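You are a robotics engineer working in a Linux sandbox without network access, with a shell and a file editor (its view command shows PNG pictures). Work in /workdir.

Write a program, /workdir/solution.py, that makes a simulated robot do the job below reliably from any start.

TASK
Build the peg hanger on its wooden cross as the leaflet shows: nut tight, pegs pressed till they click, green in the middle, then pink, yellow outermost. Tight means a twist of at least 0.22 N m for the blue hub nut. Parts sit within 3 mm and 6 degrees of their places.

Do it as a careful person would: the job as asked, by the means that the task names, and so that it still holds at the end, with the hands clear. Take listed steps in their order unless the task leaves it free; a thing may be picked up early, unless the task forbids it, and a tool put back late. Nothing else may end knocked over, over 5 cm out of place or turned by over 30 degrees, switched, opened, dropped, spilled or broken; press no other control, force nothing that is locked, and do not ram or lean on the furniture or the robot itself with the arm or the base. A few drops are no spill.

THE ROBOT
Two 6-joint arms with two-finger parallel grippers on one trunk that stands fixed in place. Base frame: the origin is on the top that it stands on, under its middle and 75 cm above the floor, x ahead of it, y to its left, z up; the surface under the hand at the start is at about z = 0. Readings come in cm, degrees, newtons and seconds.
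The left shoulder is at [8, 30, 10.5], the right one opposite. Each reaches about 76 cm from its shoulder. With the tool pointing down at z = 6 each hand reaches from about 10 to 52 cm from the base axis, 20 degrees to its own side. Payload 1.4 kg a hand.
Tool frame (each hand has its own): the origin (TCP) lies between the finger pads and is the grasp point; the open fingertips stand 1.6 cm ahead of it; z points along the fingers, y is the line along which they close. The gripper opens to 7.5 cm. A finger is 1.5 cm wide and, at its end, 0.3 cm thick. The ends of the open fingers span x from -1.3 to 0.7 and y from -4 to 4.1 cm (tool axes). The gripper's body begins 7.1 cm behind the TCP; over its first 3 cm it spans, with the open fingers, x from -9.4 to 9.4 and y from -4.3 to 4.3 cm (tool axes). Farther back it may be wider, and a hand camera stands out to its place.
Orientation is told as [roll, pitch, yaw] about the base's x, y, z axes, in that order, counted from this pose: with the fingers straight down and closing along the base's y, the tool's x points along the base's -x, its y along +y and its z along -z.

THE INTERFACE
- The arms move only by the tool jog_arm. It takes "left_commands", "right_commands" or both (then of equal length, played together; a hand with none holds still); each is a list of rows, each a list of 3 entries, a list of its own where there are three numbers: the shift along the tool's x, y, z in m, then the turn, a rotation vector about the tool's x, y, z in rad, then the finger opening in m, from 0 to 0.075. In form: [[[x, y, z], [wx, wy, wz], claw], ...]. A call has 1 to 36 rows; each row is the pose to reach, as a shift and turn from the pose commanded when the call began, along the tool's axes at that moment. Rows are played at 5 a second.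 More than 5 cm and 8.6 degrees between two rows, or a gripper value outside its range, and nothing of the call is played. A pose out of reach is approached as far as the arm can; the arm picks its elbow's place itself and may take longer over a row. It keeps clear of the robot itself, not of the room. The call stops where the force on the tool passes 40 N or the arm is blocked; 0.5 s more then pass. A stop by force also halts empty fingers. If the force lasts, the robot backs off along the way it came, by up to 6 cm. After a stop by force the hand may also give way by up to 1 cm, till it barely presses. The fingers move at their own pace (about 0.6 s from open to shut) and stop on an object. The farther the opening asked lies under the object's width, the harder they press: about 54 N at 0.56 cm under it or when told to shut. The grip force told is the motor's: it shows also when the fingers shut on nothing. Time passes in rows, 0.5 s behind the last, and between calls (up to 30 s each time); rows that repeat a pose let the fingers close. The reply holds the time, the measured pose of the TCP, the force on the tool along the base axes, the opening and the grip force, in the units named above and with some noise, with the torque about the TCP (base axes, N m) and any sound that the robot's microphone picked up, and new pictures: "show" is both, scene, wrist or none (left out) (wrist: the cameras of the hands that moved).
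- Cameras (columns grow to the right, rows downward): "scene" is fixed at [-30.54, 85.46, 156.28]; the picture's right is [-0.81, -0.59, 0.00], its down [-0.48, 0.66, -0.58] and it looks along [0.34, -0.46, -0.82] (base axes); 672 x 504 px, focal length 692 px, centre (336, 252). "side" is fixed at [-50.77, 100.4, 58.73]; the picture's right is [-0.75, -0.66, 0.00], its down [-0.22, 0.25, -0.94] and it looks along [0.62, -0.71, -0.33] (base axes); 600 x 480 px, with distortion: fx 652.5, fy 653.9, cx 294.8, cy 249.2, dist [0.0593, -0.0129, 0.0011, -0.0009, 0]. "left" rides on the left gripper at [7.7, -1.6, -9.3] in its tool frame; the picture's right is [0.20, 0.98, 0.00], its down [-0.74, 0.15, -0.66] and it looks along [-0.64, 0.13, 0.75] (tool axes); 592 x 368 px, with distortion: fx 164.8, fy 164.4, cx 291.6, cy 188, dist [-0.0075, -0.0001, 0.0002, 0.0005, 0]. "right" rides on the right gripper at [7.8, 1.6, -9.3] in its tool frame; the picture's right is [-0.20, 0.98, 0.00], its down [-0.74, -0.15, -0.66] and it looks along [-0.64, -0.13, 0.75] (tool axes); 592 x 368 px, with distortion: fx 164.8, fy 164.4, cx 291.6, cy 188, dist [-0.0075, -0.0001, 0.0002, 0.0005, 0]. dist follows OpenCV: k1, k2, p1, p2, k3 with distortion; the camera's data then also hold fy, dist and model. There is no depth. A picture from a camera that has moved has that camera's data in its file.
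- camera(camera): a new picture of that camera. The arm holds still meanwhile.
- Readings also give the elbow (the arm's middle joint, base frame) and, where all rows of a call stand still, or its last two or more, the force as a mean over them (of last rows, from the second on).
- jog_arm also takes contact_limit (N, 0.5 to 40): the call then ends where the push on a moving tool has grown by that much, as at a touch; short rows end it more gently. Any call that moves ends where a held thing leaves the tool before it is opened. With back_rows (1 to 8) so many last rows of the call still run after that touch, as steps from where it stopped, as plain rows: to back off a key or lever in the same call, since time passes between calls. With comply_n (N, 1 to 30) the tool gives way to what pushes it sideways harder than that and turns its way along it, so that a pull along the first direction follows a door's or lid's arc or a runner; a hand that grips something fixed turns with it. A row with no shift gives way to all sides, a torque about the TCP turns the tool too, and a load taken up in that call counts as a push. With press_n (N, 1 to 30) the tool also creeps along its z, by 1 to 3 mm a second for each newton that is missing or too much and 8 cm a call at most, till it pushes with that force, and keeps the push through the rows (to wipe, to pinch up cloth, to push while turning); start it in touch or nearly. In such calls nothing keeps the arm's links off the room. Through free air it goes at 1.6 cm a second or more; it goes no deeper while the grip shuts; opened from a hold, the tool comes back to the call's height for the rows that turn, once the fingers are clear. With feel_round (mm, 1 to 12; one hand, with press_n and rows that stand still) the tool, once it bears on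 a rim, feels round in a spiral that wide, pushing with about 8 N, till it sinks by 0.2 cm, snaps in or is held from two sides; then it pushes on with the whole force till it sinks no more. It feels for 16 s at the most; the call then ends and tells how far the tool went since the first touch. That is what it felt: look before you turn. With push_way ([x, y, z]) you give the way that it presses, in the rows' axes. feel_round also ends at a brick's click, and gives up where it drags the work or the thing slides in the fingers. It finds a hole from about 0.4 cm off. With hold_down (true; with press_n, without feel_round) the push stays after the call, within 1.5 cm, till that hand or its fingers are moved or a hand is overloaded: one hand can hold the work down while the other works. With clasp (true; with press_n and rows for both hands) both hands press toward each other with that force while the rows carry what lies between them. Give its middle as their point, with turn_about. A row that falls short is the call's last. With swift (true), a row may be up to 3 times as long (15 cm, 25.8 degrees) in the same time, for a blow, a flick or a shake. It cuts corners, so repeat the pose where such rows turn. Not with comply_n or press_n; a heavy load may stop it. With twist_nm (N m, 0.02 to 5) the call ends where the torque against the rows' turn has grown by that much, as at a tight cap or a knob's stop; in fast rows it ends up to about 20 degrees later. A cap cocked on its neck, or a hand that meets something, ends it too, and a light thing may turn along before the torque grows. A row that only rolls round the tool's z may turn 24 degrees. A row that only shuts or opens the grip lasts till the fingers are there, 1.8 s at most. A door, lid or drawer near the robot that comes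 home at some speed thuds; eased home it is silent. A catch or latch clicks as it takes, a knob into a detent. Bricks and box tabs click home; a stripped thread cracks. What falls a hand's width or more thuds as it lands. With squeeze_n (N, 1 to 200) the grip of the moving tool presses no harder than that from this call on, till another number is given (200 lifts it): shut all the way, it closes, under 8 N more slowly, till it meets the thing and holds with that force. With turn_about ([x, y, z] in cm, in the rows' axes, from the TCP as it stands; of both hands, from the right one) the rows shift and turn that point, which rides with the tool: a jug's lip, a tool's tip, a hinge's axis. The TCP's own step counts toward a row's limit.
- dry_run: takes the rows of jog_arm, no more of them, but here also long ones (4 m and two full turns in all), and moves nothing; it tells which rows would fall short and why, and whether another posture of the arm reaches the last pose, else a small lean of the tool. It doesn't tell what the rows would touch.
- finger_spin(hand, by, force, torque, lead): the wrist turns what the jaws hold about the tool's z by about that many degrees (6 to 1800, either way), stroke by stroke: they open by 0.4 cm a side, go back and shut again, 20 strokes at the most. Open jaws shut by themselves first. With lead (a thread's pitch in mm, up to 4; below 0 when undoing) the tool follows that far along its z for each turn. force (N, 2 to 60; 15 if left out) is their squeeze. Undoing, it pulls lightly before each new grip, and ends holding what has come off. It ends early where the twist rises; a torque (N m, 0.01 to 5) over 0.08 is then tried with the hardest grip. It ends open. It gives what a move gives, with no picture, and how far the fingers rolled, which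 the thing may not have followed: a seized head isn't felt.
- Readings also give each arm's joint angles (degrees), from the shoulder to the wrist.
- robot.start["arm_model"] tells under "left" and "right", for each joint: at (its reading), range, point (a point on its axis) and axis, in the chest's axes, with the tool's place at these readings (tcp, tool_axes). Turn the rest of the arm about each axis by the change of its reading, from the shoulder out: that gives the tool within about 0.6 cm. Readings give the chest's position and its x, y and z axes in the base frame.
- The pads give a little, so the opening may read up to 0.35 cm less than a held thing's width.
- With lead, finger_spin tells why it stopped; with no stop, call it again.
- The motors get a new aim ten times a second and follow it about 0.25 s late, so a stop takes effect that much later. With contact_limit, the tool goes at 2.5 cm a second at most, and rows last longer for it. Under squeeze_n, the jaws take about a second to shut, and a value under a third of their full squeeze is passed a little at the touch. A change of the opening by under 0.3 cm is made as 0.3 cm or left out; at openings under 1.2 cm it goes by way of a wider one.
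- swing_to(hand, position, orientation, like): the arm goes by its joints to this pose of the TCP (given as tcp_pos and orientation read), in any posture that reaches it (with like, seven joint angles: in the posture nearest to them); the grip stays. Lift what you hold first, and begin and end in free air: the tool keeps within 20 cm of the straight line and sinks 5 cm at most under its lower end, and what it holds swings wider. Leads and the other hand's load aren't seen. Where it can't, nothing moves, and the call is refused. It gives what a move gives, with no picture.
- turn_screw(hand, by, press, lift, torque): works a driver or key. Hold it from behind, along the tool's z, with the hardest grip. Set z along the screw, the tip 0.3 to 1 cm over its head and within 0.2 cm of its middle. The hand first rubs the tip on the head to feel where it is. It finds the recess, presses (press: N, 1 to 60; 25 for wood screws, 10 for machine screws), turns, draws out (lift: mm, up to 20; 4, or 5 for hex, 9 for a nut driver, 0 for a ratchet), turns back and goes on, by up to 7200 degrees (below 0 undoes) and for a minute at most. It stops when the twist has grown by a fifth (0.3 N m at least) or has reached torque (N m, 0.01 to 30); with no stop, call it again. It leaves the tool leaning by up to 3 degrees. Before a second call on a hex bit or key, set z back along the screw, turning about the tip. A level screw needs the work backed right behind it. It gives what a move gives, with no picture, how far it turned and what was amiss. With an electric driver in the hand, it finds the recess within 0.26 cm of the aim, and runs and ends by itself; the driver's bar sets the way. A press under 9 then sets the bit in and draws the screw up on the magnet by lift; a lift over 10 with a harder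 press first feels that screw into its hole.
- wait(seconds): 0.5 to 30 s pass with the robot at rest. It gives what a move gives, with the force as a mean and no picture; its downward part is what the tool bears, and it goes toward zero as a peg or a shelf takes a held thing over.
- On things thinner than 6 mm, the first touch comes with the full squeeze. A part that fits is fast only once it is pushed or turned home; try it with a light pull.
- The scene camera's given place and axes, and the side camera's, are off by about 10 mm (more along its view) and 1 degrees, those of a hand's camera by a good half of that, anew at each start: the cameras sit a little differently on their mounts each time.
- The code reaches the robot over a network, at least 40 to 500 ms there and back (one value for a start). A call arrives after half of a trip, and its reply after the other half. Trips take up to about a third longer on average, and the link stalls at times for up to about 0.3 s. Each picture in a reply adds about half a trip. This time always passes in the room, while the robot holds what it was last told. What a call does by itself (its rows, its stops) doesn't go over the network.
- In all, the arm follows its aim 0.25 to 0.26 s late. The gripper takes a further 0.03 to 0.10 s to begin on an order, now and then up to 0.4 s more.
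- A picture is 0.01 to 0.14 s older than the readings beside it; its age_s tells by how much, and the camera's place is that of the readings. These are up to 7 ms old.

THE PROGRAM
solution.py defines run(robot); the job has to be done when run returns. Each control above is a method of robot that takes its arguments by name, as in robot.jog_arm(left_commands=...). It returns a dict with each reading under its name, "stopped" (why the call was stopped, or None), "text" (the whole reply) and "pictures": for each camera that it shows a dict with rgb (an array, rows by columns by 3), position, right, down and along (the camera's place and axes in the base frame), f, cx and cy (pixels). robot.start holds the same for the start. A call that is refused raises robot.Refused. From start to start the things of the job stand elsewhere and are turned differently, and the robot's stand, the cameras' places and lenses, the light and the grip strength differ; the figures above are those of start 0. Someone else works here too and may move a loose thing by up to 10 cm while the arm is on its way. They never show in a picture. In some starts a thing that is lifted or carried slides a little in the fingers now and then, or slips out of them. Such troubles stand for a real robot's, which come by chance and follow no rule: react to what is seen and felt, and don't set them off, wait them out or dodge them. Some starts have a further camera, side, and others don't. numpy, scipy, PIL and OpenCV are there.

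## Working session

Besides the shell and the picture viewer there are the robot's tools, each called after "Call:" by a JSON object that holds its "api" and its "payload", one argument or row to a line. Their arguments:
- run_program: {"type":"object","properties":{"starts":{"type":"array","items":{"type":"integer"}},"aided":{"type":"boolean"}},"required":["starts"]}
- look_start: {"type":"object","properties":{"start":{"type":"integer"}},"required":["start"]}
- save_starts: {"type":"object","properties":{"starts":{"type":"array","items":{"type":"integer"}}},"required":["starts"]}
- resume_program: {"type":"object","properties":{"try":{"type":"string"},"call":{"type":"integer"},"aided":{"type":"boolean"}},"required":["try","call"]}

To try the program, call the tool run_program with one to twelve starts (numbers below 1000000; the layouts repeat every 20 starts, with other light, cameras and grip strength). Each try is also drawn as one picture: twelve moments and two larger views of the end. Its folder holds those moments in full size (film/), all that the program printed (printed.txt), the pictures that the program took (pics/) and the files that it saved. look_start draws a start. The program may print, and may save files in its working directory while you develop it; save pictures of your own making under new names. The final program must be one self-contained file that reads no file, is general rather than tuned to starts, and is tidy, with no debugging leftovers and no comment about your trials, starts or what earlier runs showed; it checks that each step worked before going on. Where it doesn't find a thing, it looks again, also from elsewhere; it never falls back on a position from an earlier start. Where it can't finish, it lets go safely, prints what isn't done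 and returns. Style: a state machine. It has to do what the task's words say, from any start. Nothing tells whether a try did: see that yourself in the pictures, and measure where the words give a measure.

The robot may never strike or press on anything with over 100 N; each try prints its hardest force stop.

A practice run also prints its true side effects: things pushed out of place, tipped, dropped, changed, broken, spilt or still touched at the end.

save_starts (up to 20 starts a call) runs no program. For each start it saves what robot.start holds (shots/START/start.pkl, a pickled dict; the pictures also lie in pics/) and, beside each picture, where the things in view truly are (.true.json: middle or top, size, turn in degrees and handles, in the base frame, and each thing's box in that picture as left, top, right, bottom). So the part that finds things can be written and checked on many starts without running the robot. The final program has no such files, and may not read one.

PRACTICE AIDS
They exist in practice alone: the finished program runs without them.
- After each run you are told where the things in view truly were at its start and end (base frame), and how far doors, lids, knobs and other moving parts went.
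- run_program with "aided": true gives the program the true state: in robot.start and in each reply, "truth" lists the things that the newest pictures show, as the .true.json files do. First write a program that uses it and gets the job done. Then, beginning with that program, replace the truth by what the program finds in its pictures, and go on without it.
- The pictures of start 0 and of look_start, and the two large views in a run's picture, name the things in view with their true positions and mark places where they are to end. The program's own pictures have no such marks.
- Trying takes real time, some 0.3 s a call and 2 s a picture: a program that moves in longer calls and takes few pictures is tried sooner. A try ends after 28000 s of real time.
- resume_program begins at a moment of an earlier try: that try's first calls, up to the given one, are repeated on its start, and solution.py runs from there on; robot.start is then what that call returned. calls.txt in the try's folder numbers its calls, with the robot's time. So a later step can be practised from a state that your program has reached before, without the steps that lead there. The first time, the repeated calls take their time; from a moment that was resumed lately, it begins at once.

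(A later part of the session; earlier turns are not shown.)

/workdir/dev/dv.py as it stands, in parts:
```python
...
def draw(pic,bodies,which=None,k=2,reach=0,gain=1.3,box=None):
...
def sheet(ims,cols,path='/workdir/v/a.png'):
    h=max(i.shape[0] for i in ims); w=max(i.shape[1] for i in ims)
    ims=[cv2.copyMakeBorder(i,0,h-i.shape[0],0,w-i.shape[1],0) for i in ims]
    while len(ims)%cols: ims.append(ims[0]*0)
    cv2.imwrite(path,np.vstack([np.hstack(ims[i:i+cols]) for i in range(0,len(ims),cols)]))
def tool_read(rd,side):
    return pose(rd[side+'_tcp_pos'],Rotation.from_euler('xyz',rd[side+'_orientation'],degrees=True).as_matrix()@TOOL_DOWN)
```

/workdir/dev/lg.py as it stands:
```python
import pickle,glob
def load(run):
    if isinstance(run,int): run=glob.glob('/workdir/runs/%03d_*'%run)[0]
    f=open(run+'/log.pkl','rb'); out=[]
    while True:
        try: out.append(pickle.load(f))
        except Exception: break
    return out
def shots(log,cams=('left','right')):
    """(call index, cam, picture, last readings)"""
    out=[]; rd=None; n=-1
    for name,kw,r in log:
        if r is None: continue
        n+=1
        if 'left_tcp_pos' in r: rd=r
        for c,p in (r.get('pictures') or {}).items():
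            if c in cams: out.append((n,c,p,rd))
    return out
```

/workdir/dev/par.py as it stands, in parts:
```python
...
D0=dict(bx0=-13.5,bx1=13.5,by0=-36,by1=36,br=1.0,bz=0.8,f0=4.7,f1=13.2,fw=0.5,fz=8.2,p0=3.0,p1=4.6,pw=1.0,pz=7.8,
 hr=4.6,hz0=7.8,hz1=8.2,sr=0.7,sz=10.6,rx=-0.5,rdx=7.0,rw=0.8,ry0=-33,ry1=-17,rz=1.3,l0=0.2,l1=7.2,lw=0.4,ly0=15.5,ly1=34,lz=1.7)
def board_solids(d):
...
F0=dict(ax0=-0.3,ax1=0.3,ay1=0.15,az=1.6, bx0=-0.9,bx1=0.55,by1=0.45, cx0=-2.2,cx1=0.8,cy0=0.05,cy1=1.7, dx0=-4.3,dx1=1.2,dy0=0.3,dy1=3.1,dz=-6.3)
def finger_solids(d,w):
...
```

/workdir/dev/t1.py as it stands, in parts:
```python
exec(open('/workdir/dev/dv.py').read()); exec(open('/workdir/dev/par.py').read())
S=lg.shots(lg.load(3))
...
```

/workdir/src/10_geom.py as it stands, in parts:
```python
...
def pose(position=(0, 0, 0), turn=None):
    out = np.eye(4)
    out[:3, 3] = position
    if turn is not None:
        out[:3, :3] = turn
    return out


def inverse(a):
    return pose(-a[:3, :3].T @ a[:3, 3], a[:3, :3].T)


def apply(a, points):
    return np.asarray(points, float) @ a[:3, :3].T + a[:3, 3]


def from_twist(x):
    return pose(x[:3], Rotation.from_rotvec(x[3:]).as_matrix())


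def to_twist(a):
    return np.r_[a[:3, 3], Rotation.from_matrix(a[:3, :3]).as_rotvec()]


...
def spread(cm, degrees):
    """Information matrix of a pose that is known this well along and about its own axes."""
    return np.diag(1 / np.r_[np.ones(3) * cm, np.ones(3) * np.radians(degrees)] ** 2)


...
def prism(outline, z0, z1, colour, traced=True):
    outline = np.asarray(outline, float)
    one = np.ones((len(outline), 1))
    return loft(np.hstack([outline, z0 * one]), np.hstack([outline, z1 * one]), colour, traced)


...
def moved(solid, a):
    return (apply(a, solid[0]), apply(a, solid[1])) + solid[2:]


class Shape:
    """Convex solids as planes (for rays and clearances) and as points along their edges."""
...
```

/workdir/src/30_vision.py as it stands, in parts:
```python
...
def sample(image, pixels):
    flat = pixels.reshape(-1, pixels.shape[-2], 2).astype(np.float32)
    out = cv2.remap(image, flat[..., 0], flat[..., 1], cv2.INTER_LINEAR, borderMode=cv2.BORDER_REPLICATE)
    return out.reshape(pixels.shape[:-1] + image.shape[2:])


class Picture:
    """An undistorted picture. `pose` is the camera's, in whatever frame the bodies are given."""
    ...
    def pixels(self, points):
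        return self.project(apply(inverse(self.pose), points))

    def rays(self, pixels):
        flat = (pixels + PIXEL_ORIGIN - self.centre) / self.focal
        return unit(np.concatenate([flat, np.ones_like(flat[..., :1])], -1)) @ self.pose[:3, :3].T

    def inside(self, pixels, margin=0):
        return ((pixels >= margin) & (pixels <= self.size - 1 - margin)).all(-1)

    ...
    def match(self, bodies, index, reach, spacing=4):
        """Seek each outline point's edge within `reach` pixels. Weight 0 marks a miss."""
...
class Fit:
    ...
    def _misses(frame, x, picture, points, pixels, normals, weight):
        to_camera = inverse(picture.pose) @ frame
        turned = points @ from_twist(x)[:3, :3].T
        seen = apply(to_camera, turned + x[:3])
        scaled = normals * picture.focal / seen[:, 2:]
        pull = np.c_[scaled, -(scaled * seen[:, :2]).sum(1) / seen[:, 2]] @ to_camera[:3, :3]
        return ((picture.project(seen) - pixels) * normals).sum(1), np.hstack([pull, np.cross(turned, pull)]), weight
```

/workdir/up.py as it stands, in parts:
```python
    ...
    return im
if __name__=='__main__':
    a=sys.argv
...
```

View /workdir/v/b.png

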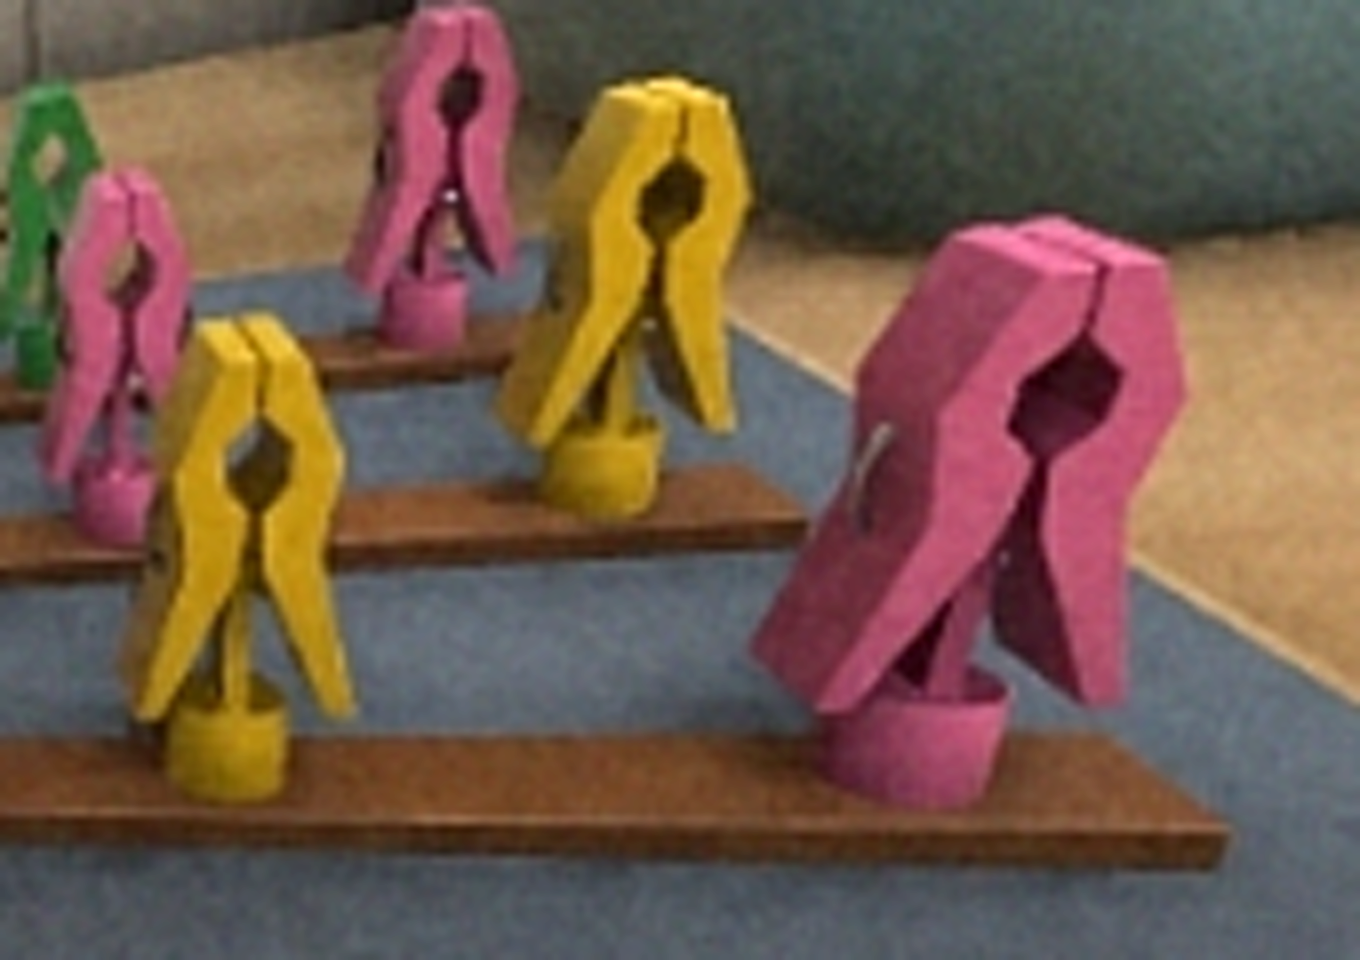

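```bash
cd /workdir; cat >> dev/par.py <<'E'
P0=dict(sr=0.6,s1=1.0,tw=0.65,hw=0.45,mw=0.9,mz=4.7,ww=0.7,wz=3.4,lw=1.05,lz=1.2,li=0.8,top=6.2)
def peg_solids(d,col):
    g=type('g',(),d)
    T=pose(turn=np.array([[1,0,0],[0,0,-1],[0,1,0.]]))
    s=[prism(arc(0,0,g.sr,n=12),0,g.s1,col)]
    s.append(moved(prism([(-g.hw,g.top),(-g.mw,g.mz),(-g.ww,g.wz),(g.ww,g.wz),(g.mw,g.mz),(g.hw,g.top)],-g.tw,g.tw,col),T))
    s.append(moved(prism([(g.ww,g.wz),(g.lw,g.lz),(-g.lw,g.lz),(-g.ww,g.wz)],-g.tw,g.tw,col),T))
    return s
A0=dict(w=0.6,h=1.3,er=0.8,L=10.3,s1=4.9,s2=9.7,sr=0.28,sz=2.0)
def arm_solids(d):
    g=type('g',(),d)
    s=[prism(arc(0,0,g.er,n=16),0,g.h,WHITE),prism(np.vstack([[(0,g.w),(0,-g.w)],arc(g.L-g.w,0,g.w,-90,180,7)]),0,g.h,WHITE)]
    s+=[prism(arc(x,0,g.sr,n=8),g.h,g.sz,WHITE) for x in (g.s1,g.s2)]
    return s
N0=dict(fr=2.9,fz=0.3,br=1.7,bz=2.3,sr=0.28,sz=3.0)
def nut_solids(d):
    g=type('g',(),d)
    return [prism(arc(0,0,g.fr,n=28),0,g.fz,BLUE),prism(arc(0,0,g.br,n=20),g.fz,g.bz,BLUE),prism(arc(0,0,g.sr,n=8),g.bz,g.sz,BLUE)]
def corners(solids): return np.vstack([np.vstack(s[:2]) for s in solids])
E
cat > dev/cal.py <<'E'
exec(open('/workdir/dev/dv.py').read()); exec(open('/workdir/dev/par.py').read())
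import os
S=[s for s in lg.shots(lg.load(3)) if s[0]<=39]+[s for s in lg.shots(lg.load(2))] if os.path.exists('runs/002_start0/log.pkl') else [s for s in lg.shots(lg.load(3)) if s[0]<=39]
pics=[Picture(s[2]) for s in S]
extra=[]
for n,c in (('029','right'),('031','right'),('033','right'),('036','left'),('038','left'),('040','left'),('043','left'),('026','right')):
    d=json.load(open(f'runs/002_start0/pics/{n}_{c}.json')); d['rgb']=cv2.imread(f'runs/002_start0/pics/{n}_{c}.png')[...,::-1]
    pics.append(Picture(d)); S.append((0,c,d,{c+'_width':7.5}))
mount={c:inverse(tool_read(S[i][3],c))@pics[i].told for i,c in ((0,'right'),(1,'left'))}
dims={'b':dict(D0),'p':dict(P0),'a':dict(A0),'n':dict(N0),'f':dict(F0)}
fixed={'b':['hr','bz','br','sz','rx','rdx','pz','hz0'],'p':['top','li'],'a':['sz','L'],'n':['fr','sz'],'f':['az']}
rack=[(GREEN,41.5,-21),(PINK,27.5,-27),(PINK,27.5,-15),(PINK,34.5,-21),(PINK,41.5,-27),(YELLOW,27.5,-21),(YELLOW,34.5,-27),(YELLOW,34.5,-15),(YELLOW,41.5,-15)]
def armpose(c,yaw,tilt=0): return pose(c,rot(EZ,yaw)@rot(EY,tilt))@pose((-4.75,0,-1))
items=[('b',lambda d:board_solids(d),pose((35,4,0)))]+[('p',(lambda c:lambda d:peg_solids(d,c))(c),pose((x,y,1.4),rot(EZ,-90))) for c,x,y in rack]
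items+=[('a',arm_solids,armpose(*a)) for a in (((23.5,37,1.8),17),((38.2,31,2.7),0),((28.2,24.8,1.8),97),((44.4,22.4,2.4),170,8))]
items+=[('n',nut_solids,pose((39.2,45.8,0)))]
items=[list(i) for i in items]
table=(Shape([box(-5,60,-55,60,-1,0,TABLE,False)]),pose())
hand={c:np.eye(4) for c in mount}
if os.path.exists('dev/cal.pkl'):
    dims,hand,pp,ip=pickle.load(open('dev/cal.pkl','rb'))
    for p,T in zip(pics,pp): p.pose=T
    for i,T in zip(items,ip): i[2]=T
names=[(k,n) for k in dims for n in dims[k] if n not in fixed[k]]
free=[i for i,it in enumerate(items) if it[0] in 'an']
def scene(j):
    c=S[j][1]; w=S[j][3][c+'_width']
    fb=lambda d:finger_solids(d,w)
    return items+[['f',fb,pics[j].pose@inverse(mount[c])@hand[c]]]
def bodies(j,shapes): 
    sc=scene(j)
    return [(s,it[2]) for s,it in zip(shapes,sc)]+[(Shape(sc[-1][1](dims['f'])),sc[-1][2]),table]
if __name__=='__main__':
  for reach in map(float,sys.argv[1:]):
    shapes=[Shape(it[1](dims[it[0]])) for it in items]
    nd=len(names); no=6*len(free); N=nd+no+12+6*len(pics)
    H=np.eye(N)*1e-2; g=np.zeros(N); H[:nd,:nd]+=np.eye(nd)*30; H[nd:nd+no,nd:nd+no]+=np.eye(no)*np.tile([100,100,100,1e3,1e3,1e3],len(free)); st={}
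    for k,c in enumerate(mount):
        o=nd+no+6*k; I=spread(0.3,0.05); H[o:o+6,o:o+6]+=I*20; g[o:o+6]+=20*I@to_twist(hand[c])
    for j,p in enumerate(pics):
        B=bodies(j,shapes); sc=scene(j); c=S[j][1]
        if reach>9:
            tool=p.pose@inverse(mount[c]); old=p.pose; p.pose=mount[c]
            f=Fit([(p,[(B[-2][0],hand[c])])],B[:-2]+[table],inverse(tool),spread(1,4),frame=np.eye(4),reaches=(20,12,8),traced=10)
            p.pose=inverse(f.place)@mount[c]; continue
        for i,it in enumerate(sc):
            ids,px,n,w=p.match(B,i,reach,3); sh=B[i][0]
            if not len(ids): continue
            miss,slope,w=Fit._misses(it[2],np.zeros(6),p,sh.points[ids],px,n,w)
            J=np.zeros((len(ids),N)); c0=corners(it[1](dims[it[0]]))
            for a,(k,nm) in enumerate(names):
                if k==it[0]:
                    dc=(corners(it[1]({**dims[k],nm:dims[k][nm]+1e-3}))-c0)/1e-3
                    e=sh.edges[ids]; s=sh.share[ids][:,None]
                    J[:,a]=((dc[e[:,0]]*(1-s)+dc[e[:,1]]*s)*slope[:,:3]).sum(1)
            if i in free: o=nd+6*free.index(i); J[:,o:o+6]=slope
            if it[0]=='f': o=nd+no+6*list(mount).index(c); J[:,o:o+6]=slope
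            else:
                o=nd+no+12+6*j
                J[:,o:o+6]=-Fit._misses(p.pose,np.zeros(6),p,apply(inverse(p.pose)@it[2],sh.points[ids]),px,n,w)[1]
            t=w/(1+(miss/max(reach/3,0.5))**2)**1.5
            H+=J.T@(J*t[:,None]); g+=J.T@(t*miss); st.setdefault(it[0],[]).extend(miss[w>0.1])
    if reach<=9:
        x=-np.linalg.solve(H,g)
        for a,(k,nm) in enumerate(names): dims[k][nm]+=x[a]
        for a,i in enumerate(free): items[i][2]=items[i][2]@from_twist(x[nd+6*a:nd+6*a+6])
        for k,c in enumerate(mount): hand[c]=hand[c]@from_twist(x[nd+no+6*k:][:6])
        for j,p in enumerate(pics): p.pose=p.pose@from_twist(x[nd+no+12+6*j:][:6])
        print(reach,{k:(len(v),round(float(np.median(np.abs(v))),2)) for k,v in st.items()})
  pickle.dump((dims,hand,[p.pose for p in pics],[i[2] for i in items]),open('dev/cal.pkl','wb'))
  for k in dims: print(k,' '.join('%s=%.2f'%a for a in dims[k].items()))
  print({c:to_twist(h) for c,h in hand.items()})
E
rm -f dev/cal.pkl; time python3 dev/cal.py 20 9 9 7 7 5 5 3 3
```

```text
9.0 {'b': (24812, 0.58), 'p': (7113, 0.84), 'f': (4734, 6.07), 'a': (4818, 2.78), 'n': (976, 2.16)}
9.0 {'b': (25316, 0.21), 'p': (7079, 0.27), 'f': (5219, 2.37), 'a': (5018, 0.53), 'n': (939, 0.21)}
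7.0 {'b': (25274, 0.18), 'p': (7193, 0.23), 'f': (5032, 0.62), 'a': (5035, 0.32), 'n': (960, 0.15)}
7.0 {'b': (25272, 0.17), 'p': (7192, 0.22), 'f': (5114, 0.37), 'a': (5053, 0.28), 'n': (968, 0.13)}
5.0 {'b': (25258, 0.17), 'p': (7228, 0.22), 'f': (4861, 0.29), 'a': (4992, 0.26), 'n': (976, 0.12)}
5.0 {'b': (25212, 0.16), 'p': (7229, 0.22), 'f': (4844, 0.28), 'a': (4978, 0.24), 'n': (974, 0.13)}
3.0 {'b': (25148, 0.16), 'p': (7211, 0.21), 'f': (4542, 0.25), 'a': (4854, 0.22), 'n': (970, 0.11)}
3.0 {'b': (25145, 0.15), 'p': (7253, 0.21), 'f': (4602, 0.24), 'a': (4962, 0.21), 'n': (969, 0.12)}
b bx0=-13.09 bx1=13.05 by0=-35.59 by1=35.56 br=1.00 bz=0.80 f0=4.71 f1=12.77 fw=0.48 fz=8.26 p0=3.21 p1=4.69 pw=1.17 pz=7.80 hr=4.60 hz0=7.80 hz1=8.35 sr=0.61 sz=10.60 rx=-0.50 rdx=7.00 rw=0.87 ry0=-32.98 ry1=-17.03 rz=1.41 l0=-0.00 l1=6.98 lw=0.36 ly0=16.05 ly1=33.44 lz=1.72
p sr=0.58 s1=1.16 tw=0.64 hw=0.35 mw=0.77 mz=4.82 ww=0.65 wz=3.54 lw=1.09 lz=1.38 li=0.80 top=6.20
a w=0.56 h=1.07 er=0.77 L=10.30 s1=4.39 s2=9.36 sr=0.27 sz=2.00
n fr=2.90 fz=0.25 br=1.68 bz=1.92 sr=-0.30 sz=3.00
f ax0=-1.50 ax1=-0.19 ay1=0.23 az=1.60 bx0=-2.87 bx1=-0.69 by1=0.79 cx0=-5.72 cx1=-0.23 cy0=0.23 cy1=2.34 dx0=-8.03 dx1=0.96 dy0=0.45 dy1=3.43 dz=-6.29
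{'right': array([-0.11, -0.19,  0.36,  0.  ,  0.  , -0.  ]), 'left': array([ 0.08,  0.12,  0.06,  0.  ,  0.  , -0.  ])}
real	0m58.851s
user	1m49.117s
sys	0m0.489s
```

```bash
cd /workdir; export OMP_NUM_THREADS=1; python3 dev/cal.py 3 3 3 2.5 2.5 | tail -7; cat > dev/t2.py <<'E'
__name__='x'
exec(open('/workdir/dev/cal.py').read())
shapes=[Shape(it[1](dims[it[0]]),0.1) for it in items]
n=len(pics)
sheet([draw(pics[j],bodies(j,shapes),k=3,box=b) for j,b in ((n-5,(150,10,440,200)),(n-3,(150,10,440,200)),(3,(150,130,440,320)),(12,(150,130,440,320)))],2)
for j in range(2,41):
    c=S[j][1]; told=pics[j].told@inverse(mount[c]); true=pics[j].pose@inverse(mount[c])@hand[c]
    print(j,c,told[:3,3].round(0),np.array(S[j][3][c+'_orientation']).round(0),'err',true[:3,3]-told[:3,3],np.degrees(Rotation.from_matrix(true[:3,:3]@told[:3,:3].T).as_rotvec()).round(1))
for it in items[10:]: print(apply(it[2],(4.75,0,1)),Rotation.from_matrix(it[2][:3,:3]).as_euler('ZYX',degrees=True))
E
python3 dev/t2.py
```

```text
2.5 {'b': (25201, 0.15), 'p': (7259, 0.21), 'f': (4782, 0.26), 'a': (4901, 0.2), 'n': (995, 0.12)}
b bx0=-13.09 bx1=13.05 by0=-35.59 by1=35.56 br=1.00 bz=0.80 f0=4.72 f1=12.77 fw=0.48 fz=8.26 p0=3.21 p1=4.68 pw=1.17 pz=7.80 hr=4.60 hz0=7.80 hz1=8.35 sr=0.62 sz=10.60 rx=-0.50 rdx=7.00 rw=0.87 ry0=-32.98 ry1=-17.03 rz=1.41 l0=-0.00 l1=6.98 lw=0.35 ly0=16.05 ly1=33.45 lz=1.72
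p sr=0.58 s1=1.16 tw=0.64 hw=0.35 mw=0.77 mz=4.82 ww=0.65 wz=3.55 lw=1.09 lz=1.38 li=0.80 top=6.20
a w=0.56 h=1.07 er=0.78 L=10.30 s1=4.38 s2=9.36 sr=0.27 sz=2.00
n fr=2.90 fz=0.24 br=1.68 bz=1.92 sr=-0.30 sz=3.00
f ax0=-1.48 ax1=-0.21 ay1=0.23 az=1.60 bx0=-2.87 bx1=-0.68 by1=0.76 cx0=-5.68 cx1=-0.61 cy0=0.23 cy1=2.33 dx0=-8.34 dx1=0.97 dy0=0.44 dy1=3.48 dz=-6.28
{'right': array([-0.11, -0.19,  0.38,  0.  ,  0.  , -0.  ]), 'left': array([ 0.1 ,  0.12,  0.09,  0.  , -0.  , -0.  ])}
2 right [ 30. -35.  14.] [ 0.  0. -0.] err [-0.88  0.13  0.24] [ 0.7 -0.1  1. ]
3 right [ 30. -35.  14.] [ 0.  0. -0.] err [-0.87  0.13  0.24] [ 0.6 -0.2  1. ]
4 left [39. 30. 12.] [-0.  0.  0.] err [-0.99 -0.09  0.31] [2.7 0.4 0.9]
5 right [ 30. -35.  14.] [ 0. -0. -0.] err [-0.87  0.12  0.24] [ 0.7 -0.2  1. ]
6 left [39. 30. 12.] [ 0. -0. -0.] err [-1.01 -0.12  0.29] [2.7 0.4 1. ]
7 right [ 30. -35.  14.] [-0. -0.  0.] err [-0.89  0.06  0.24] [ 0.7 -0.2  0.9]
8 left [39. 30. 12.] [0. 0. 0.] err [-1.01 -0.09  0.31] [2.6 0.4 1. ]
9 right [ 30. -35.  14.] [ 0. -0.  0.] err [-0.88  0.06  0.25] [ 0.6 -0.2  1. ]
10 left [39. 30. 12.] [ 0. -0. -0.] err [-1.   -0.04  0.31] [2.6 0.3 1.1]
11 right [ 30. -35.  14.] [ 0. -0.  0.] err [-0.88  0.03  0.25] [ 0.7 -0.2  0.9]
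12 left [39. 30. 12.] [ 0. -0.  0.] err [-0.99 -0.1   0.3 ] [2.7 0.3 1. ]
13 left [30. 30. 15.] [-0.  0.  0.] err [-1.02  0.04  0.3 ] [2.6 0.3 1. ]
14 left [30. 30. 15.] [ -0.   0. -60.] err [-0.71  1.02  0.44] [ 2.9 -0.5  1.3]
15 left [30. 30. 15.] [ 0.  0. 59.] err [-0.53 -0.6   0.14] [2.  0.6 0.8]
16 left [38. 38. 10.] [ 0. -0.  0.] err [-1.06 -0.05  0.28] [2.3 0.8 1.1]
17 left [33. 18. 15.] [ -0.  -0. -30.] err [-0.83  0.56  0.31] [ 2.9 -0.8  1.1]
18 left [36.  4. 14.] [ -0.  -6. -40.] err [-0.77  0.66  0.16] [ 2.6 -1.3  1.4]
19 left [38.  4. 13.] [-3. -4. -0.] err [-0.98 -0.1   0.02] [ 2.6 -0.9  1.1]
20 left [35.  2. 13.] [  2.  -3. -89.] err [-0.15  1.1   0.33] [ 2.6 -2.1  1.4]
21 left [33. -2. 13.] [  4.  -5. -91.] err [-0.12  1.08  0.23] [ 2.5 -2.1  1.5]
22 left [30.  2. 13.] [  -0.    0. -140.] err [0.73 0.91 0.4 ] [ 2.1 -2.7  1.2]
23 left [30.  8. 14.] [  0.   0. -91.] err [-0.15  0.91  0.39] [ 2.6 -2.3  0.9]
24 left [28.  4. 14.] [ 0.  0. -0.] err [-0.85 -0.02  0.02] [ 2.4 -1.5  0.9]
25 left [28.  4. 14.] [ 0.  0. 50.] err [-0.36 -0.57 -0.03] [ 2.1 -1.4  0.9]
26 left [24. 12. 12.] [ -2. -25. -39.] err [-0.69  0.72 -0.17] [ 2.  -0.9  1.8]
27 left [23. 21.  9.] [ 14. -24. -57.] err [-0.5   0.94 -0.1 ] [ 1.7 -0.9  1.9]
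28 left [22. 30. 15.] [  9.  -5. -60.] err [-0.76  1.07  0.14] [ 2.4 -1.   1.4]
29 right [ 30. -25.  14.] [0. 0. 0.] err [-0.94  0.    0.24] [0.4 0.  0.8]
30 right [ 30. -25.  14.] [ 0.  0. 89.] err [ 0.07 -0.76  0.18] [0.2 0.1 0.9]
31 right [ 30. -25.  14.] [  0.  -0. -69.] err [-0.44  0.99  0.33] [0.6 0.1 1.2]
32 right [ 39. -21.  11.] [ 0. -0. -1.] err [-0.89 -0.05  0.24] [0.2 0.1 0.8]
33 right [ 33. -10.  14.] [ 0. -0. 40.] err [-0.59 -0.58  0.17] [-0.1  0.1  0.8]
34 right [36.  4. 14.] [  1. -14.  45.] err [-0.57 -0.79 -0.23] [-0.6  0.1  0.9]
35 right [35.  6. 13.] [-8. -9. 90.] err [ 0.09 -0.92 -0.25] [-0.7  0.2  1. ]
36 right [38.  4. 14.] [ 10. -10.   0.] err [-1.07 -0.04 -0.17] [-0.6  0.2  1.3]
37 right [30. -4. 14.] [  0.  -0. 119.] err [ 0.49 -0.68  0.04] [-0.4  0.2  0.9]
38 right [ 20. -10.  10.] [ 14. -27.  28.] err [-0.75 -0.61 -0.3 ] [-0.8 -0.1  1. ]
39 right [ 22. -25.  10.] [ 10. -29.  -3.] err [-0.88  0.08 -0.26] [-0.2  0.1  1.3]
40 right [22. -8. 16.] [  1. -40.  89.] err [-0.01 -0.88 -0.51] [-0.5 -0.8  0.7]
[23.53 36.98  1.86] [17.14  0.05  2.57]
[38.13 31.    2.78] [-0.18 -0.1   0.16]
[28.2  24.82  1.92] [97.07  0.08  1.7 ]
[44.38 22.38  2.51] [170.34  -7.93   1.78]
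[43.91 45.68  1.19] [-1.08 -0.44  0.57]
```

View /workdir/v/a.png

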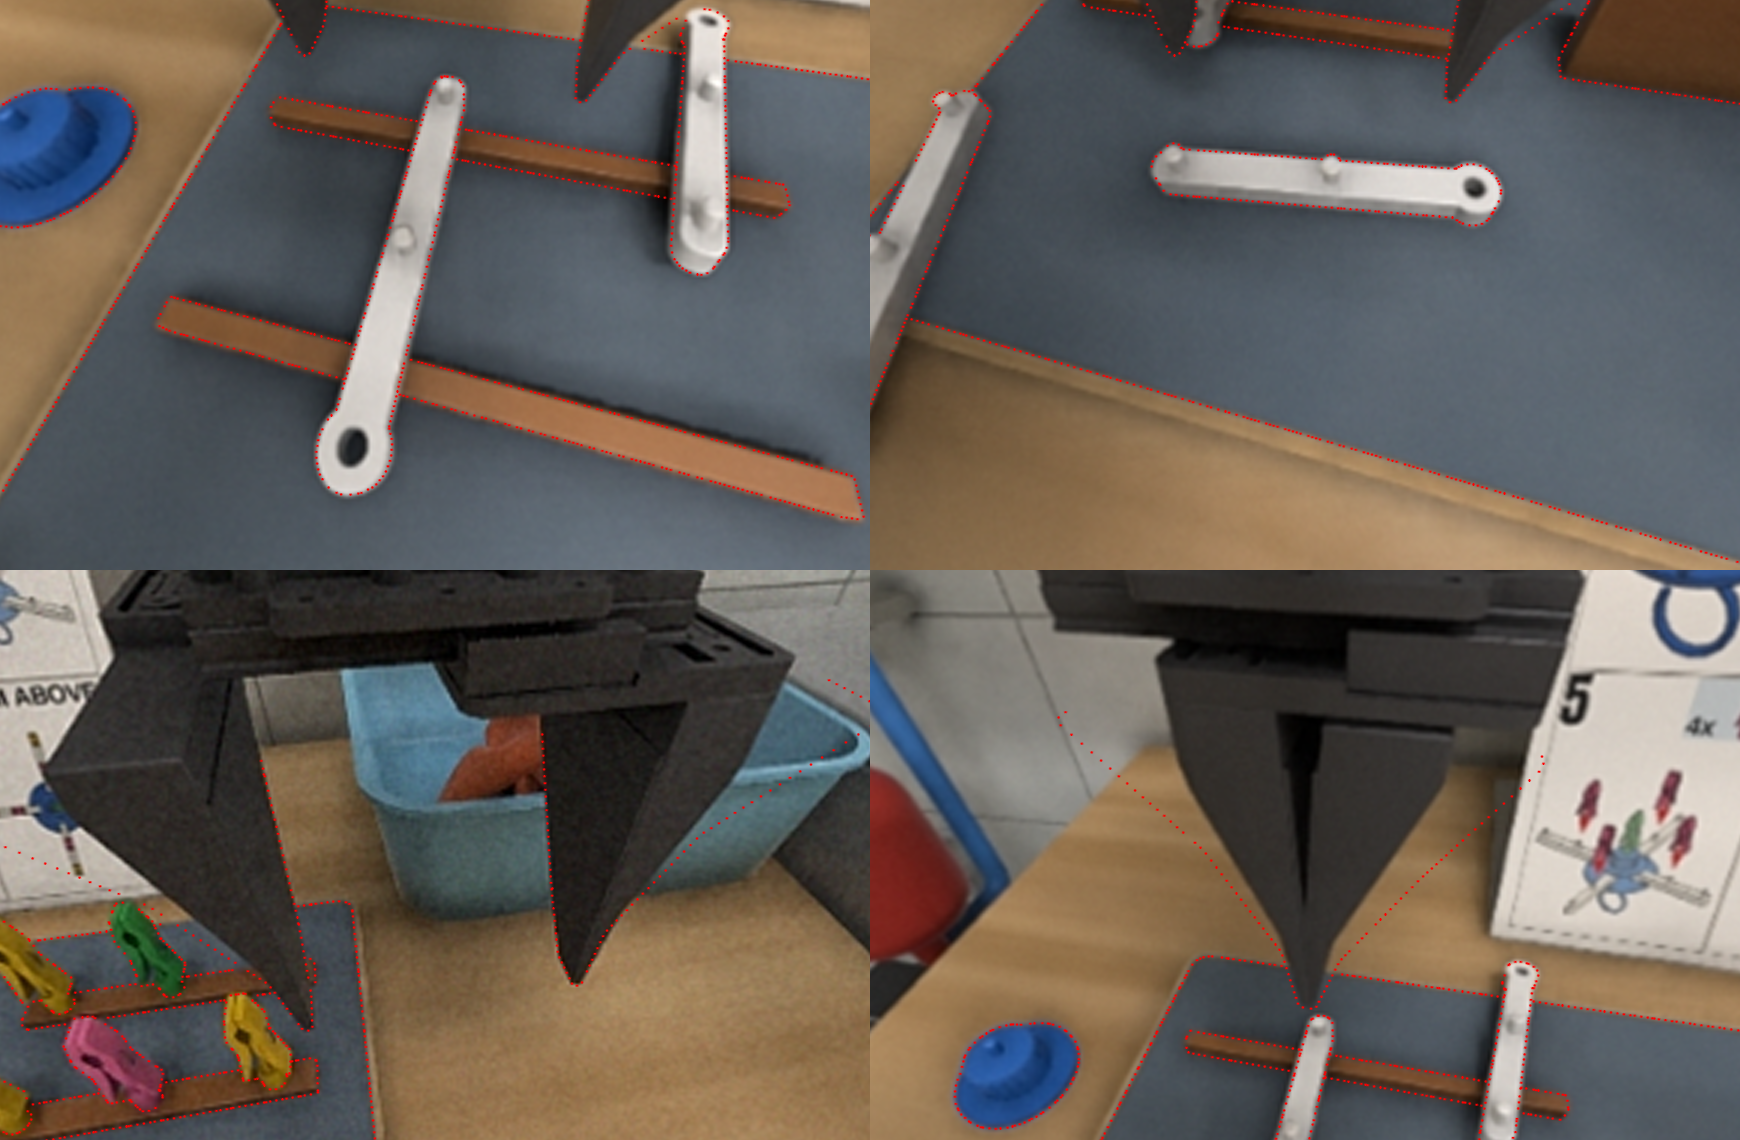

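```bash
cd /workdir; cat > src/20_kin.py <<'E'
# ---------------------------------------------------------------------------
# Kinematics of one arm
# ---------------------------------------------------------------------------
SHOULDER_OFFSET, UPPER_ARM, FOREARM, FOREARM_OFFSET = 2.0, 26.4, 24.5, 6.0
WRIST, HAND, CRANK = 7.39, 16.64, 4.41


def joints_for(base, tools):
    """Joint angles (degrees) of one tool pose or of a stack of them; NaN where out of reach."""
    x, z = tools[..., :3, 0], tools[..., :3, 2]
    wrist = tools[..., :3, 3] - HAND * z - CRANK * x - base
    swing = np.arctan2(wrist[..., 1], wrist[..., 0])
    out = np.stack([np.cos(swing), np.sin(swing), 0 * swing], -1)
    pitch = np.arctan2((z * out).sum(-1), z[..., 2]) % (2 * np.pi)
    r = np.hypot(wrist[..., 0], wrist[..., 1]) - SHOULDER_OFFSET - WRIST * np.sin(pitch)
    h = wrist[..., 2] - WRIST * np.cos(pitch)
    fore = np.hypot(FOREARM, FOREARM_OFFSET)
    cosine = (r * r + h * h - UPPER_ARM ** 2 - fore ** 2) / (2 * UPPER_ARM * fore)
    bend = np.where(np.abs(cosine) < 1, np.arccos(np.clip(cosine, -1, 1)), np.nan)
    shoulder = np.arctan2(r, h) - np.arctan2(fore * np.sin(bend), UPPER_ARM + fore * np.cos(bend))
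    elbow = bend + np.arctan2(FOREARM_OFFSET, FOREARM)
    sideways = np.arcsin(np.clip((z * np.cross(EZ, out)).sum(-1), -1, 1))
    zero = np.cos(pitch)[..., None] * out - np.sin(pitch)[..., None] * EZ
    roll = np.arctan2((x * np.cross(z, zero)).sum(-1), (x * zero).sum(-1))
    return np.degrees(np.stack([swing, shoulder, elbow, pitch - shoulder - elbow, sideways, roll], -1))


def chain(base, joints):
    """Frames of the six joints and of the tool."""
    offsets = [base, (SHOULDER_OFFSET, 0, 0), (0, 0, UPPER_ARM), (-FOREARM_OFFSET, 0, FOREARM),
               (0, 0, WRIST), (0, 0, 0)]
    frames = [np.eye(4)]
    for offset, axis, value in zip(offsets, JOINT_AXES, joints):
        frames.append(frames[-1] @ pose(offset, rot(axis, value)))
    return frames[1:] + [frames[-1] @ pose((CRANK, 0, HAND))]


JOINT_AXES = np.array([EZ, EY, EY, EY, -EX, EZ])
E
cat > dev/t3.py <<'E'
__name__='x'
exec(open('/workdir/dev/cal.py').read())
from scipy.optimize import least_squares
for c in ('left','right'):
    base=np.array([6,30 if c=='left' else -30,10.5])
    J=[j for j in range(41) if S[j][1]==c and not 3<=j<=12]
    told=[pics[j].told@inverse(mount[c]) for j in J]; true=[pics[j].pose@inverse(mount[c]) for j in J]
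    Q=[joints_for(base,t) for t in told]
    print('fk check',gap(chain(base,Q[3])[-1],told[3]))
    def tau(q):
        F=chain(base,q); P=[f[:3,3] for f in F]
        masses=[(1.2,(P[1]+P[2])/2,1),(1.0,(P[2]+P[3])/2,2),(0.45,(P[3]+P[4])/2,3),(0.4,P[4],4),(0.7,apply(F[5],(0,0,7)),5)]
        return np.array([sum(np.cross(p-P[i],[0,0,-m*0.0981])@(F[i][:3,:3]@JOINT_AXES[i]) for m,p,k in masses if k>=i) for i in range(6)])
    TA=[tau(q) for q in Q]
    for mode in ('off','off+comp','off+comp+base'):
        def res(x):
            r=[]
            for q,ta,t in zip(Q,TA,true):
                Bs=pose(base)@from_twist(x[18:24]*[1,1,1,.0175,.0175,.0175])@pose(-base) if 'base' in mode else np.eye(4)
                T=Bs@chain(base,q+x[:6]+(x[12:18]*ta if 'comp' in mode else 0))[-1]@from_twist(x[6:12]*[1,1,1,.0175,.0175,.0175])
                r.append(to_twist(inverse(T)@t)*[1,1,1,57,57,57])
            return np.array(r)
        x=least_squares(lambda x:np.r_[(res(x)*[20,20,20,7,7,7]).ravel(),x*0.3],np.zeros(24)).x
        print(c,mode,'rms',res(x).std(0),'\n  off',x[:6],'mount',x[6:12],'comp',x[12:18],'base',x[18:])
E
python3 dev/t3.py; python3 - <<'E'
exec(open('/workdir/dev/dv.py').read())
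S=lg.shots(lg.load(3))
p=Picture(S[3][2]); p.pose=inverse(tool_read(S[3][3],'right'))@p.told
def tri(a,b,dy):
    A=np.zeros((3,3)); r=np.zeros(3)
    for px,o in ((a,-np.array([0,dy,0])),(b,np.zeros(3))):
        d=p.rays(np.array([140+(px[0]+.5)/2.5-.5,130+(px[1]+.5)/2.5-.5])); M=np.eye(3)-np.outer(d,d); A+=M; r+=M@(p.pose[:3,3]+o)
    return np.linalg.solve(A,r)
print(tri((712,307),(497,330),3.75),tri((597,314),(393,333),3.75),tri((492,93),(380,112),3.75),tri((270,131),(376,112),-3.75),tri((92,401),(260,391),-3.75),tri((178,362),(355,345),-3.75))
E
```

```text
fk check (np.float64(2.5121479338940403e-15), np.float64(6.406300152718502e-15))
left off rms [0.06 0.07 0.06 0.24 0.29 0.17] 
  off [-0.9  -0.06  0.01  0.21  2.66 -0.95] mount [ 0.81 -0.31 -0.29 -0.22  0.43 -0.93] comp [0. 0. 0. 0. 0. 0.] base [0. 0. 0. 0. 0. 0.]
left off+comp rms [0.07 0.07 0.06 0.22 0.24 0.17] 
  off [-0.91 -0.54 -0.97  0.42  2.67 -0.96] mount [ 0.79 -0.3  -0.15 -0.21  0.5  -0.94] comp [-0.    0.05  0.15  0.24  2.81  0.  ] base [0. 0. 0. 0. 0. 0.]
left off+comp+base rms [0.05 0.05 0.04 0.09 0.07 0.14] 
  off [-0.35 -0.07  1.23  0.49  2.37 -0.88] mount [ 0.79 -0.27 -0.1  -0.24  0.44 -0.86] comp [ 0.    0.05 -0.24  0.74  3.77 -0.  ] base [ 0.1  -0.12 -0.02 -0.06 -0.81 -0.35]
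fk check (np.float64(5.0242958677880805e-15), np.float64(2.294885010751932e-14))
right off rms [0.06 0.08 0.08 0.28 0.29 0.17] 
  off [-0.03  0.33 -0.05 -0.06  0.3  -0.51] mount [ 1.07  0.15 -0.68  0.07  0.11 -0.52] comp [0. 0. 0. 0. 0. 0.] base [0. 0. 0. 0. 0. 0.]
right off+comp rms [0.05 0.08 0.05 0.24 0.18 0.17] 
  off [-0.03 -0.32 -3.23  0.61  0.34 -0.51] mount [ 1.02  0.14 -0.34  0.05  0.15 -0.53] comp [-0.    0.07  0.5   0.24  3.1   0.  ] base [0. 0. 0. 0. 0. 0.]
right off+comp+base rms [0.04 0.05 0.02 0.06 0.07 0.14] 
  off [-0.03  0.26  1.43  0.02  0.68 -0.49] mount [ 1.02  0.1  -0.43  0.07  0.   -0.5 ] comp [-0.    0.04 -0.22  0.64  2.2   0.  ] base [ 0.18  0.02  0.13 -0.06 -0.84 -0.03]
[-0.22  2.17 -5.79] [-0.06  0.21 -5.76] [-0.37 -0.11  1.94] [-0.21 -0.21  1.69] [-0.54 -2.56 -6.42] [-0.13 -0.55 -5.91]
```

```bash
cd /workdir; export OMP_NUM_THREADS=1; python3 - <<'E'
import pickle,numpy as np
dims,hand,pp,ip=pickle.load(open('dev/cal.pkl','rb'))
dims['f']=dict(ax0=-0.4,ax1=0.7,ay1=0.15,az=1.6, bx0=-1.3,bx1=0.7,by1=0.4, cx0=-3.5,cx1=0.75,cy0=0.1,cy1=1.3, dx0=-6,dx1=0.8,dy0=0.25,dy1=2.3,dz=-6.0)
hand['right']=np.eye(4); hand['left']=np.eye(4)
hand['right'][:3,3]=(-1.02,-0.1,0.4); hand['left'][:3,3]=(-0.85,0.2,0.1)
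dims['n']['sr']=0.28
pickle.dump((dims,hand,pp,ip),open('dev/cal.pkl','wb'))
E
sed -i "s/'f':\['az'\]/'f':['az','ax1','bx1','cx1','dx1','dz']/; s/'n':\['fr','sz'\]/'n':['fr','sz','sr']/" dev/cal.py
python3 dev/cal.py 6 5 4 3 3 2.5 | tail -7; cat > dev/t2.py <<'E'
__name__='x'
exec(open('/workdir/dev/cal.py').read())
shapes=[Shape(it[1](dims[it[0]]),0.1) for it in items]
n=len(pics)
sheet([draw(pics[j],bodies(j,shapes),k=2.5,box=b) for j,b in ((4,(150,130,440,320)),(11,(150,130,440,320)),(3,(150,130,440,320)),(12,(150,130,440,320)))],2)
for s in range(20):
    d=pickle.load(open(f'shots/{s}/start.pkl','rb')); o=[]
    for c in ('left','right'):
        p=Picture(d['pictures'][c]); p.pose=inverse(tool_read(d,c))@p.told
        f=Fit([(p,[])],[(Shape(finger_solids(dims['f'],d[c+'_width'])),pose())],pose(),spread(0.6,0.6),frame=p.pose,reaches=(20,12,6,3,2))
        o+=[f.place[:3,3],np.degrees(f.twist[3:]).round(1),round(f.support,2)]
    print(s,*o)
E
python3 dev/t2.py
```

```text
2.5 {'b': (25538, 0.15), 'p': (7466, 0.21), 'f': (6415, 0.29), 'a': (4997, 0.2), 'n': (1006, 0.12)}
b bx0=-13.09 bx1=13.05 by0=-35.59 by1=35.56 br=1.00 bz=0.80 f0=4.72 f1=12.77 fw=0.48 fz=8.26 p0=3.21 p1=4.68 pw=1.17 pz=7.80 hr=4.60 hz0=7.80 hz1=8.35 sr=0.61 sz=10.60 rx=-0.50 rdx=7.00 rw=0.87 ry0=-32.98 ry1=-17.03 rz=1.41 l0=-0.00 l1=6.98 lw=0.35 ly0=16.05 ly1=33.45 lz=1.72
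p sr=0.58 s1=1.16 tw=0.64 hw=0.35 mw=0.77 mz=4.82 ww=0.65 wz=3.54 lw=1.09 lz=1.38 li=0.80 top=6.20
a w=0.56 h=1.07 er=0.78 L=10.30 s1=4.38 s2=9.36 sr=0.27 sz=2.00
n fr=2.90 fz=0.24 br=1.68 bz=1.92 sr=0.28 sz=3.00
f ax0=-0.51 ax1=0.70 ay1=0.28 az=1.60 bx0=-1.89 bx1=0.70 by1=0.39 cx0=-4.60 cx1=0.75 cy0=0.20 cy1=1.46 dx0=-7.09 dx1=0.80 dy0=0.36 dy1=2.57 dz=-6.00
{'right': array([-1.04, -0.18,  0.41,  0.  ,  0.  , -0.  ]), 'left': array([-0.83,  0.11,  0.15, -0.  , -0.  , -0.  ])}
0 [-0.86  0.1   0.16] [-0.4  0.1 -0.1] 0.83 [-1.06 -0.19  0.42] [-0.3 -0.1 -0.3] 0.83
1 [ 0.27 -0.37 -0.62] [-0.4  0.2  0.7] 0.86 [-0.27 -0.27  0.45] [-0.2 -0.6 -0.1] 0.84
2 [-0.3   0.   -0.63] [ 0.1 -0.  -0.2] 0.71 [-1.13  0.33 -0.08] [-0.3 -0.4 -0.2] 0.88
3 [ 0.26  0.52 -1.05] [-0.4  0.1 -0.3] 0.79 [-0.12 -0.04 -0.28] [-0.2  0.   0.5] 0.41
4 [ 1.05  0.38 -0.67] [0.3 0.2 0.3] 0.76 [-0.53 -0.04  0.07] [-0.3 -0.3  0.3] 0.77
5 [0.04 0.42 0.53] [-0.5  0.1 -0.3] 0.81 [ 0.16  0.36 -0.35] [-0.1 -0.2 -0. ] 0.84
6 [ 0.28 -0.19 -0.29] [0.1 0.2 0.2] 0.74 [ 0.2  -0.19  0.01] [ 0.  -0.3  0.4] 0.79
7 [-0.68  0.15  1.32] [ 0.2 -0.2  0.2] 0.86 [ 0.1   0.9  -0.87] [-0.4 -0.2 -0.7] 0.79
8 [-0.6  -0.13  0.29] [-0.4 -0.3 -0.4] 0.88 [-0.36 -0.2   0.65] [-0.1 -0.3  0.1] 0.83
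9 [-1.07  0.13  0.59] [-0.2 -0.1 -0.6] 0.85 [ 0.02  0.22 -0.2 ] [ 0.  -0.2  0.3] 0.85
10 [ 0.42 -0.04 -0.07] [-0.1  0.3 -0.4] 0.84 [ 0.41 -0.26 -0.84] [-0.1 -0.3  0.5] 0.78
11 [-0.54 -0.63  0.31] [-0.2 -0.2 -0.1] 0.85 [-0.38 -0.56 -0.06] [-0.2 -0.8 -0.5] 0.86
12 [-0.31  0.54  0.83] [0.1 0.1 0.3] 0.87 [ 0.75 -0.17 -0.95] [-0.1 -0.4  0.6] 0.82
13 [-0.29  0.14 -0.11] [-0.2  0.6  0.1] 0.86 [ 1.05  0.45 -1.39] [ 0.2 -0.3 -0.4] 0.74
14 [ 0.73 -0.08 -0.78] [-0.2 -0.   0.1] 0.69 [-0.33 -0.34  0.03] [-0.7 -0.6  0.5] 0.86
15 [-1.12  0.46  0.84] [-0.2 -0.1 -0.2] 0.63 [-0.48  0.02 -0.66] [-0.2 -0.1  0.3] 0.7
16 [ 0.33  0.07 -0.34] [-0.2  0.1  0.2] 0.86 [-0.09  0.16  0.01] [-0.1  0.  -0.3] 0.87
17 [-0.17 -0.11  0.65] [ 0.  -0.1  0.1] 0.82 [-0.02 -0.15 -0.03] [-0.  -0.1  0.4] 0.83
18 [-0.2  -0.26 -0.22] [-0.   0.2  0.2] 0.78 [ 0.33 -0.09 -0.18] [-0.3 -0.1  0.3] 0.78
19 [ 0.47 -0.09 -0.85] [-0.   0.2  0.2] 0.8 [-0.87 -0.37  0.38] [-0.3 -0.4 -0.1] 0.86
```

View /workdir/v/a.png

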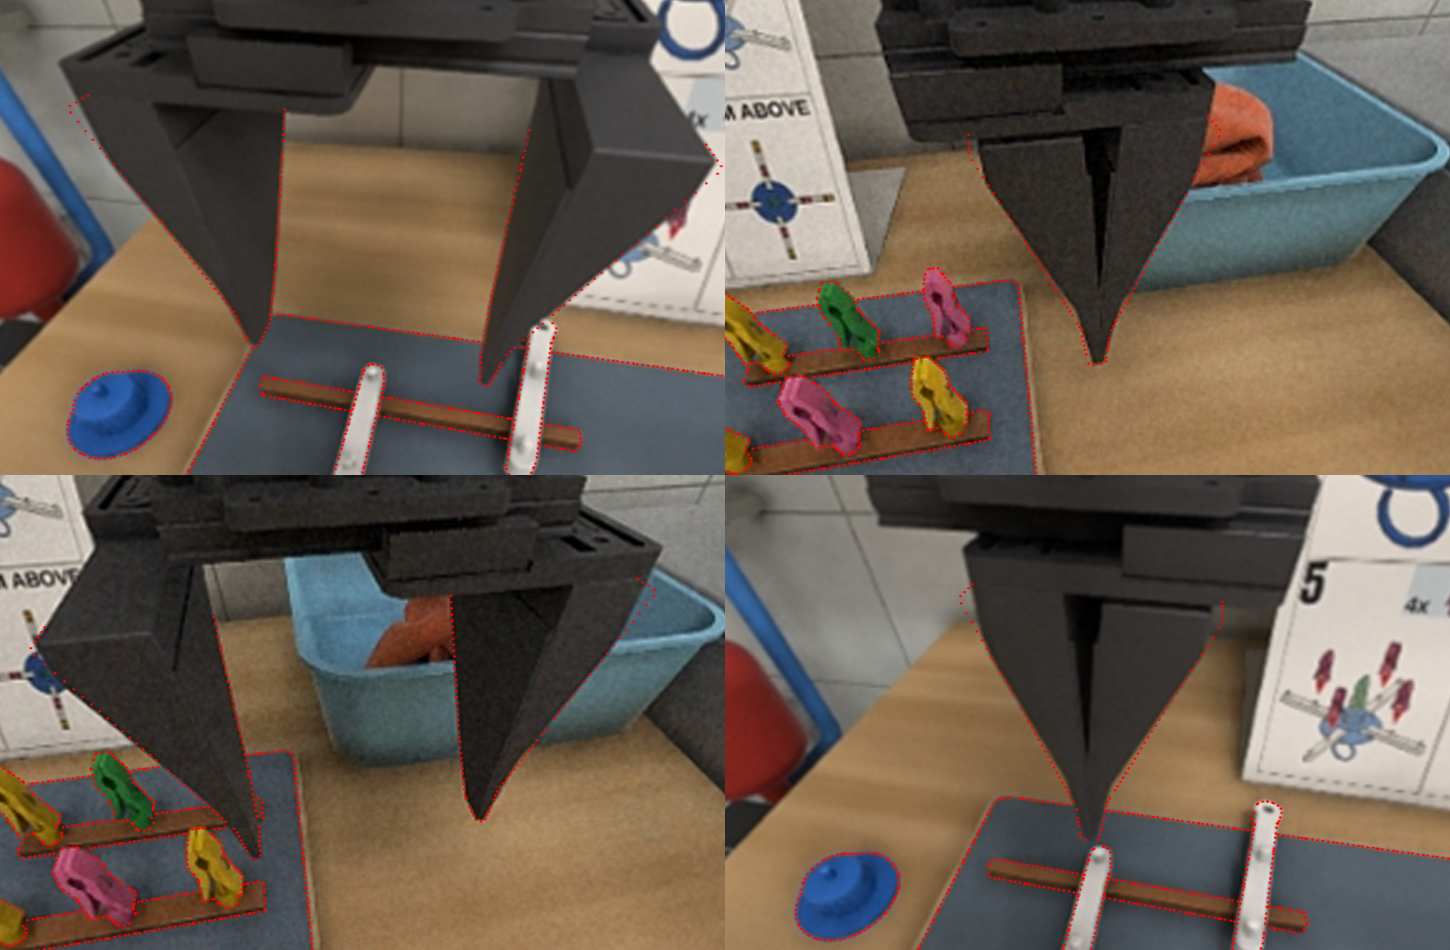

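```bash
cd /workdir; export OMP_NUM_THREADS=1; cat > dev/t4.py <<'E'
__name__='x'
exec(open('/workdir/dev/cal.py').read())
shapes=[Shape(it[1](dims[it[0]]),0.1) for it in items]
def rect(T,xr,yr,z,js,k=40,gain=1.5):
    X,Y=np.meshgrid(np.arange(xr[0]*k,xr[1]*k+1)/k,np.arange(yr[0]*k,yr[1]*k+1)/k)
    P=apply(T,np.stack([X,Y,X*0+z],-1)); acc=[]
    for j in js:
        px=pics[j].pixels(P)
        if pics[j].inside(px).all(): 
            a=sample(pics[j].rgb,px); acc.append(a*100/a.mean())
    im=(np.mean(acc,0)[...,::-1]).clip(0,255); g=im.mean(2); g=((g-g.mean())/g.std()*45+128).clip(0,255).astype(np.uint8); im=cv2.cvtColor(g,cv2.COLOR_GRAY2BGR)
    for x in range(int(np.ceil(xr[0])),int(xr[1])+1):
        for y in range(int(np.ceil(yr[0])),int(yr[1])+1): cv2.drawMarker(im,(int((x-xr[0])*k),int((y-yr[0])*k)),(0,0,255),cv2.MARKER_CROSS,5)
    cv2.putText(im,str(z),(3,15),0,0.5,(0,255,0))
    return im
H=pose((35,4,0)); js=[18,19,20,21,22,34,35,36,len(pics)-1]
sheet([rect(H,(-5,5),(-5,5),z,js) for z in (8.3,8.6,8.9,9.2,9.5,10.6)],3)
n=len(pics)
sheet([rect(items[i][2],(-1.5,11),(-1.2,1.2),z,js,60) for i,js in ((11,[n-5,16,4,14,15]),(12,[n-3,13,14,15,17,n-2])) for z in (1.0,1.15,1.3,1.85,2.0)],2,'/workdir/v/b.png')
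E
python3 dev/t4.py
```

```text
(no output)
```

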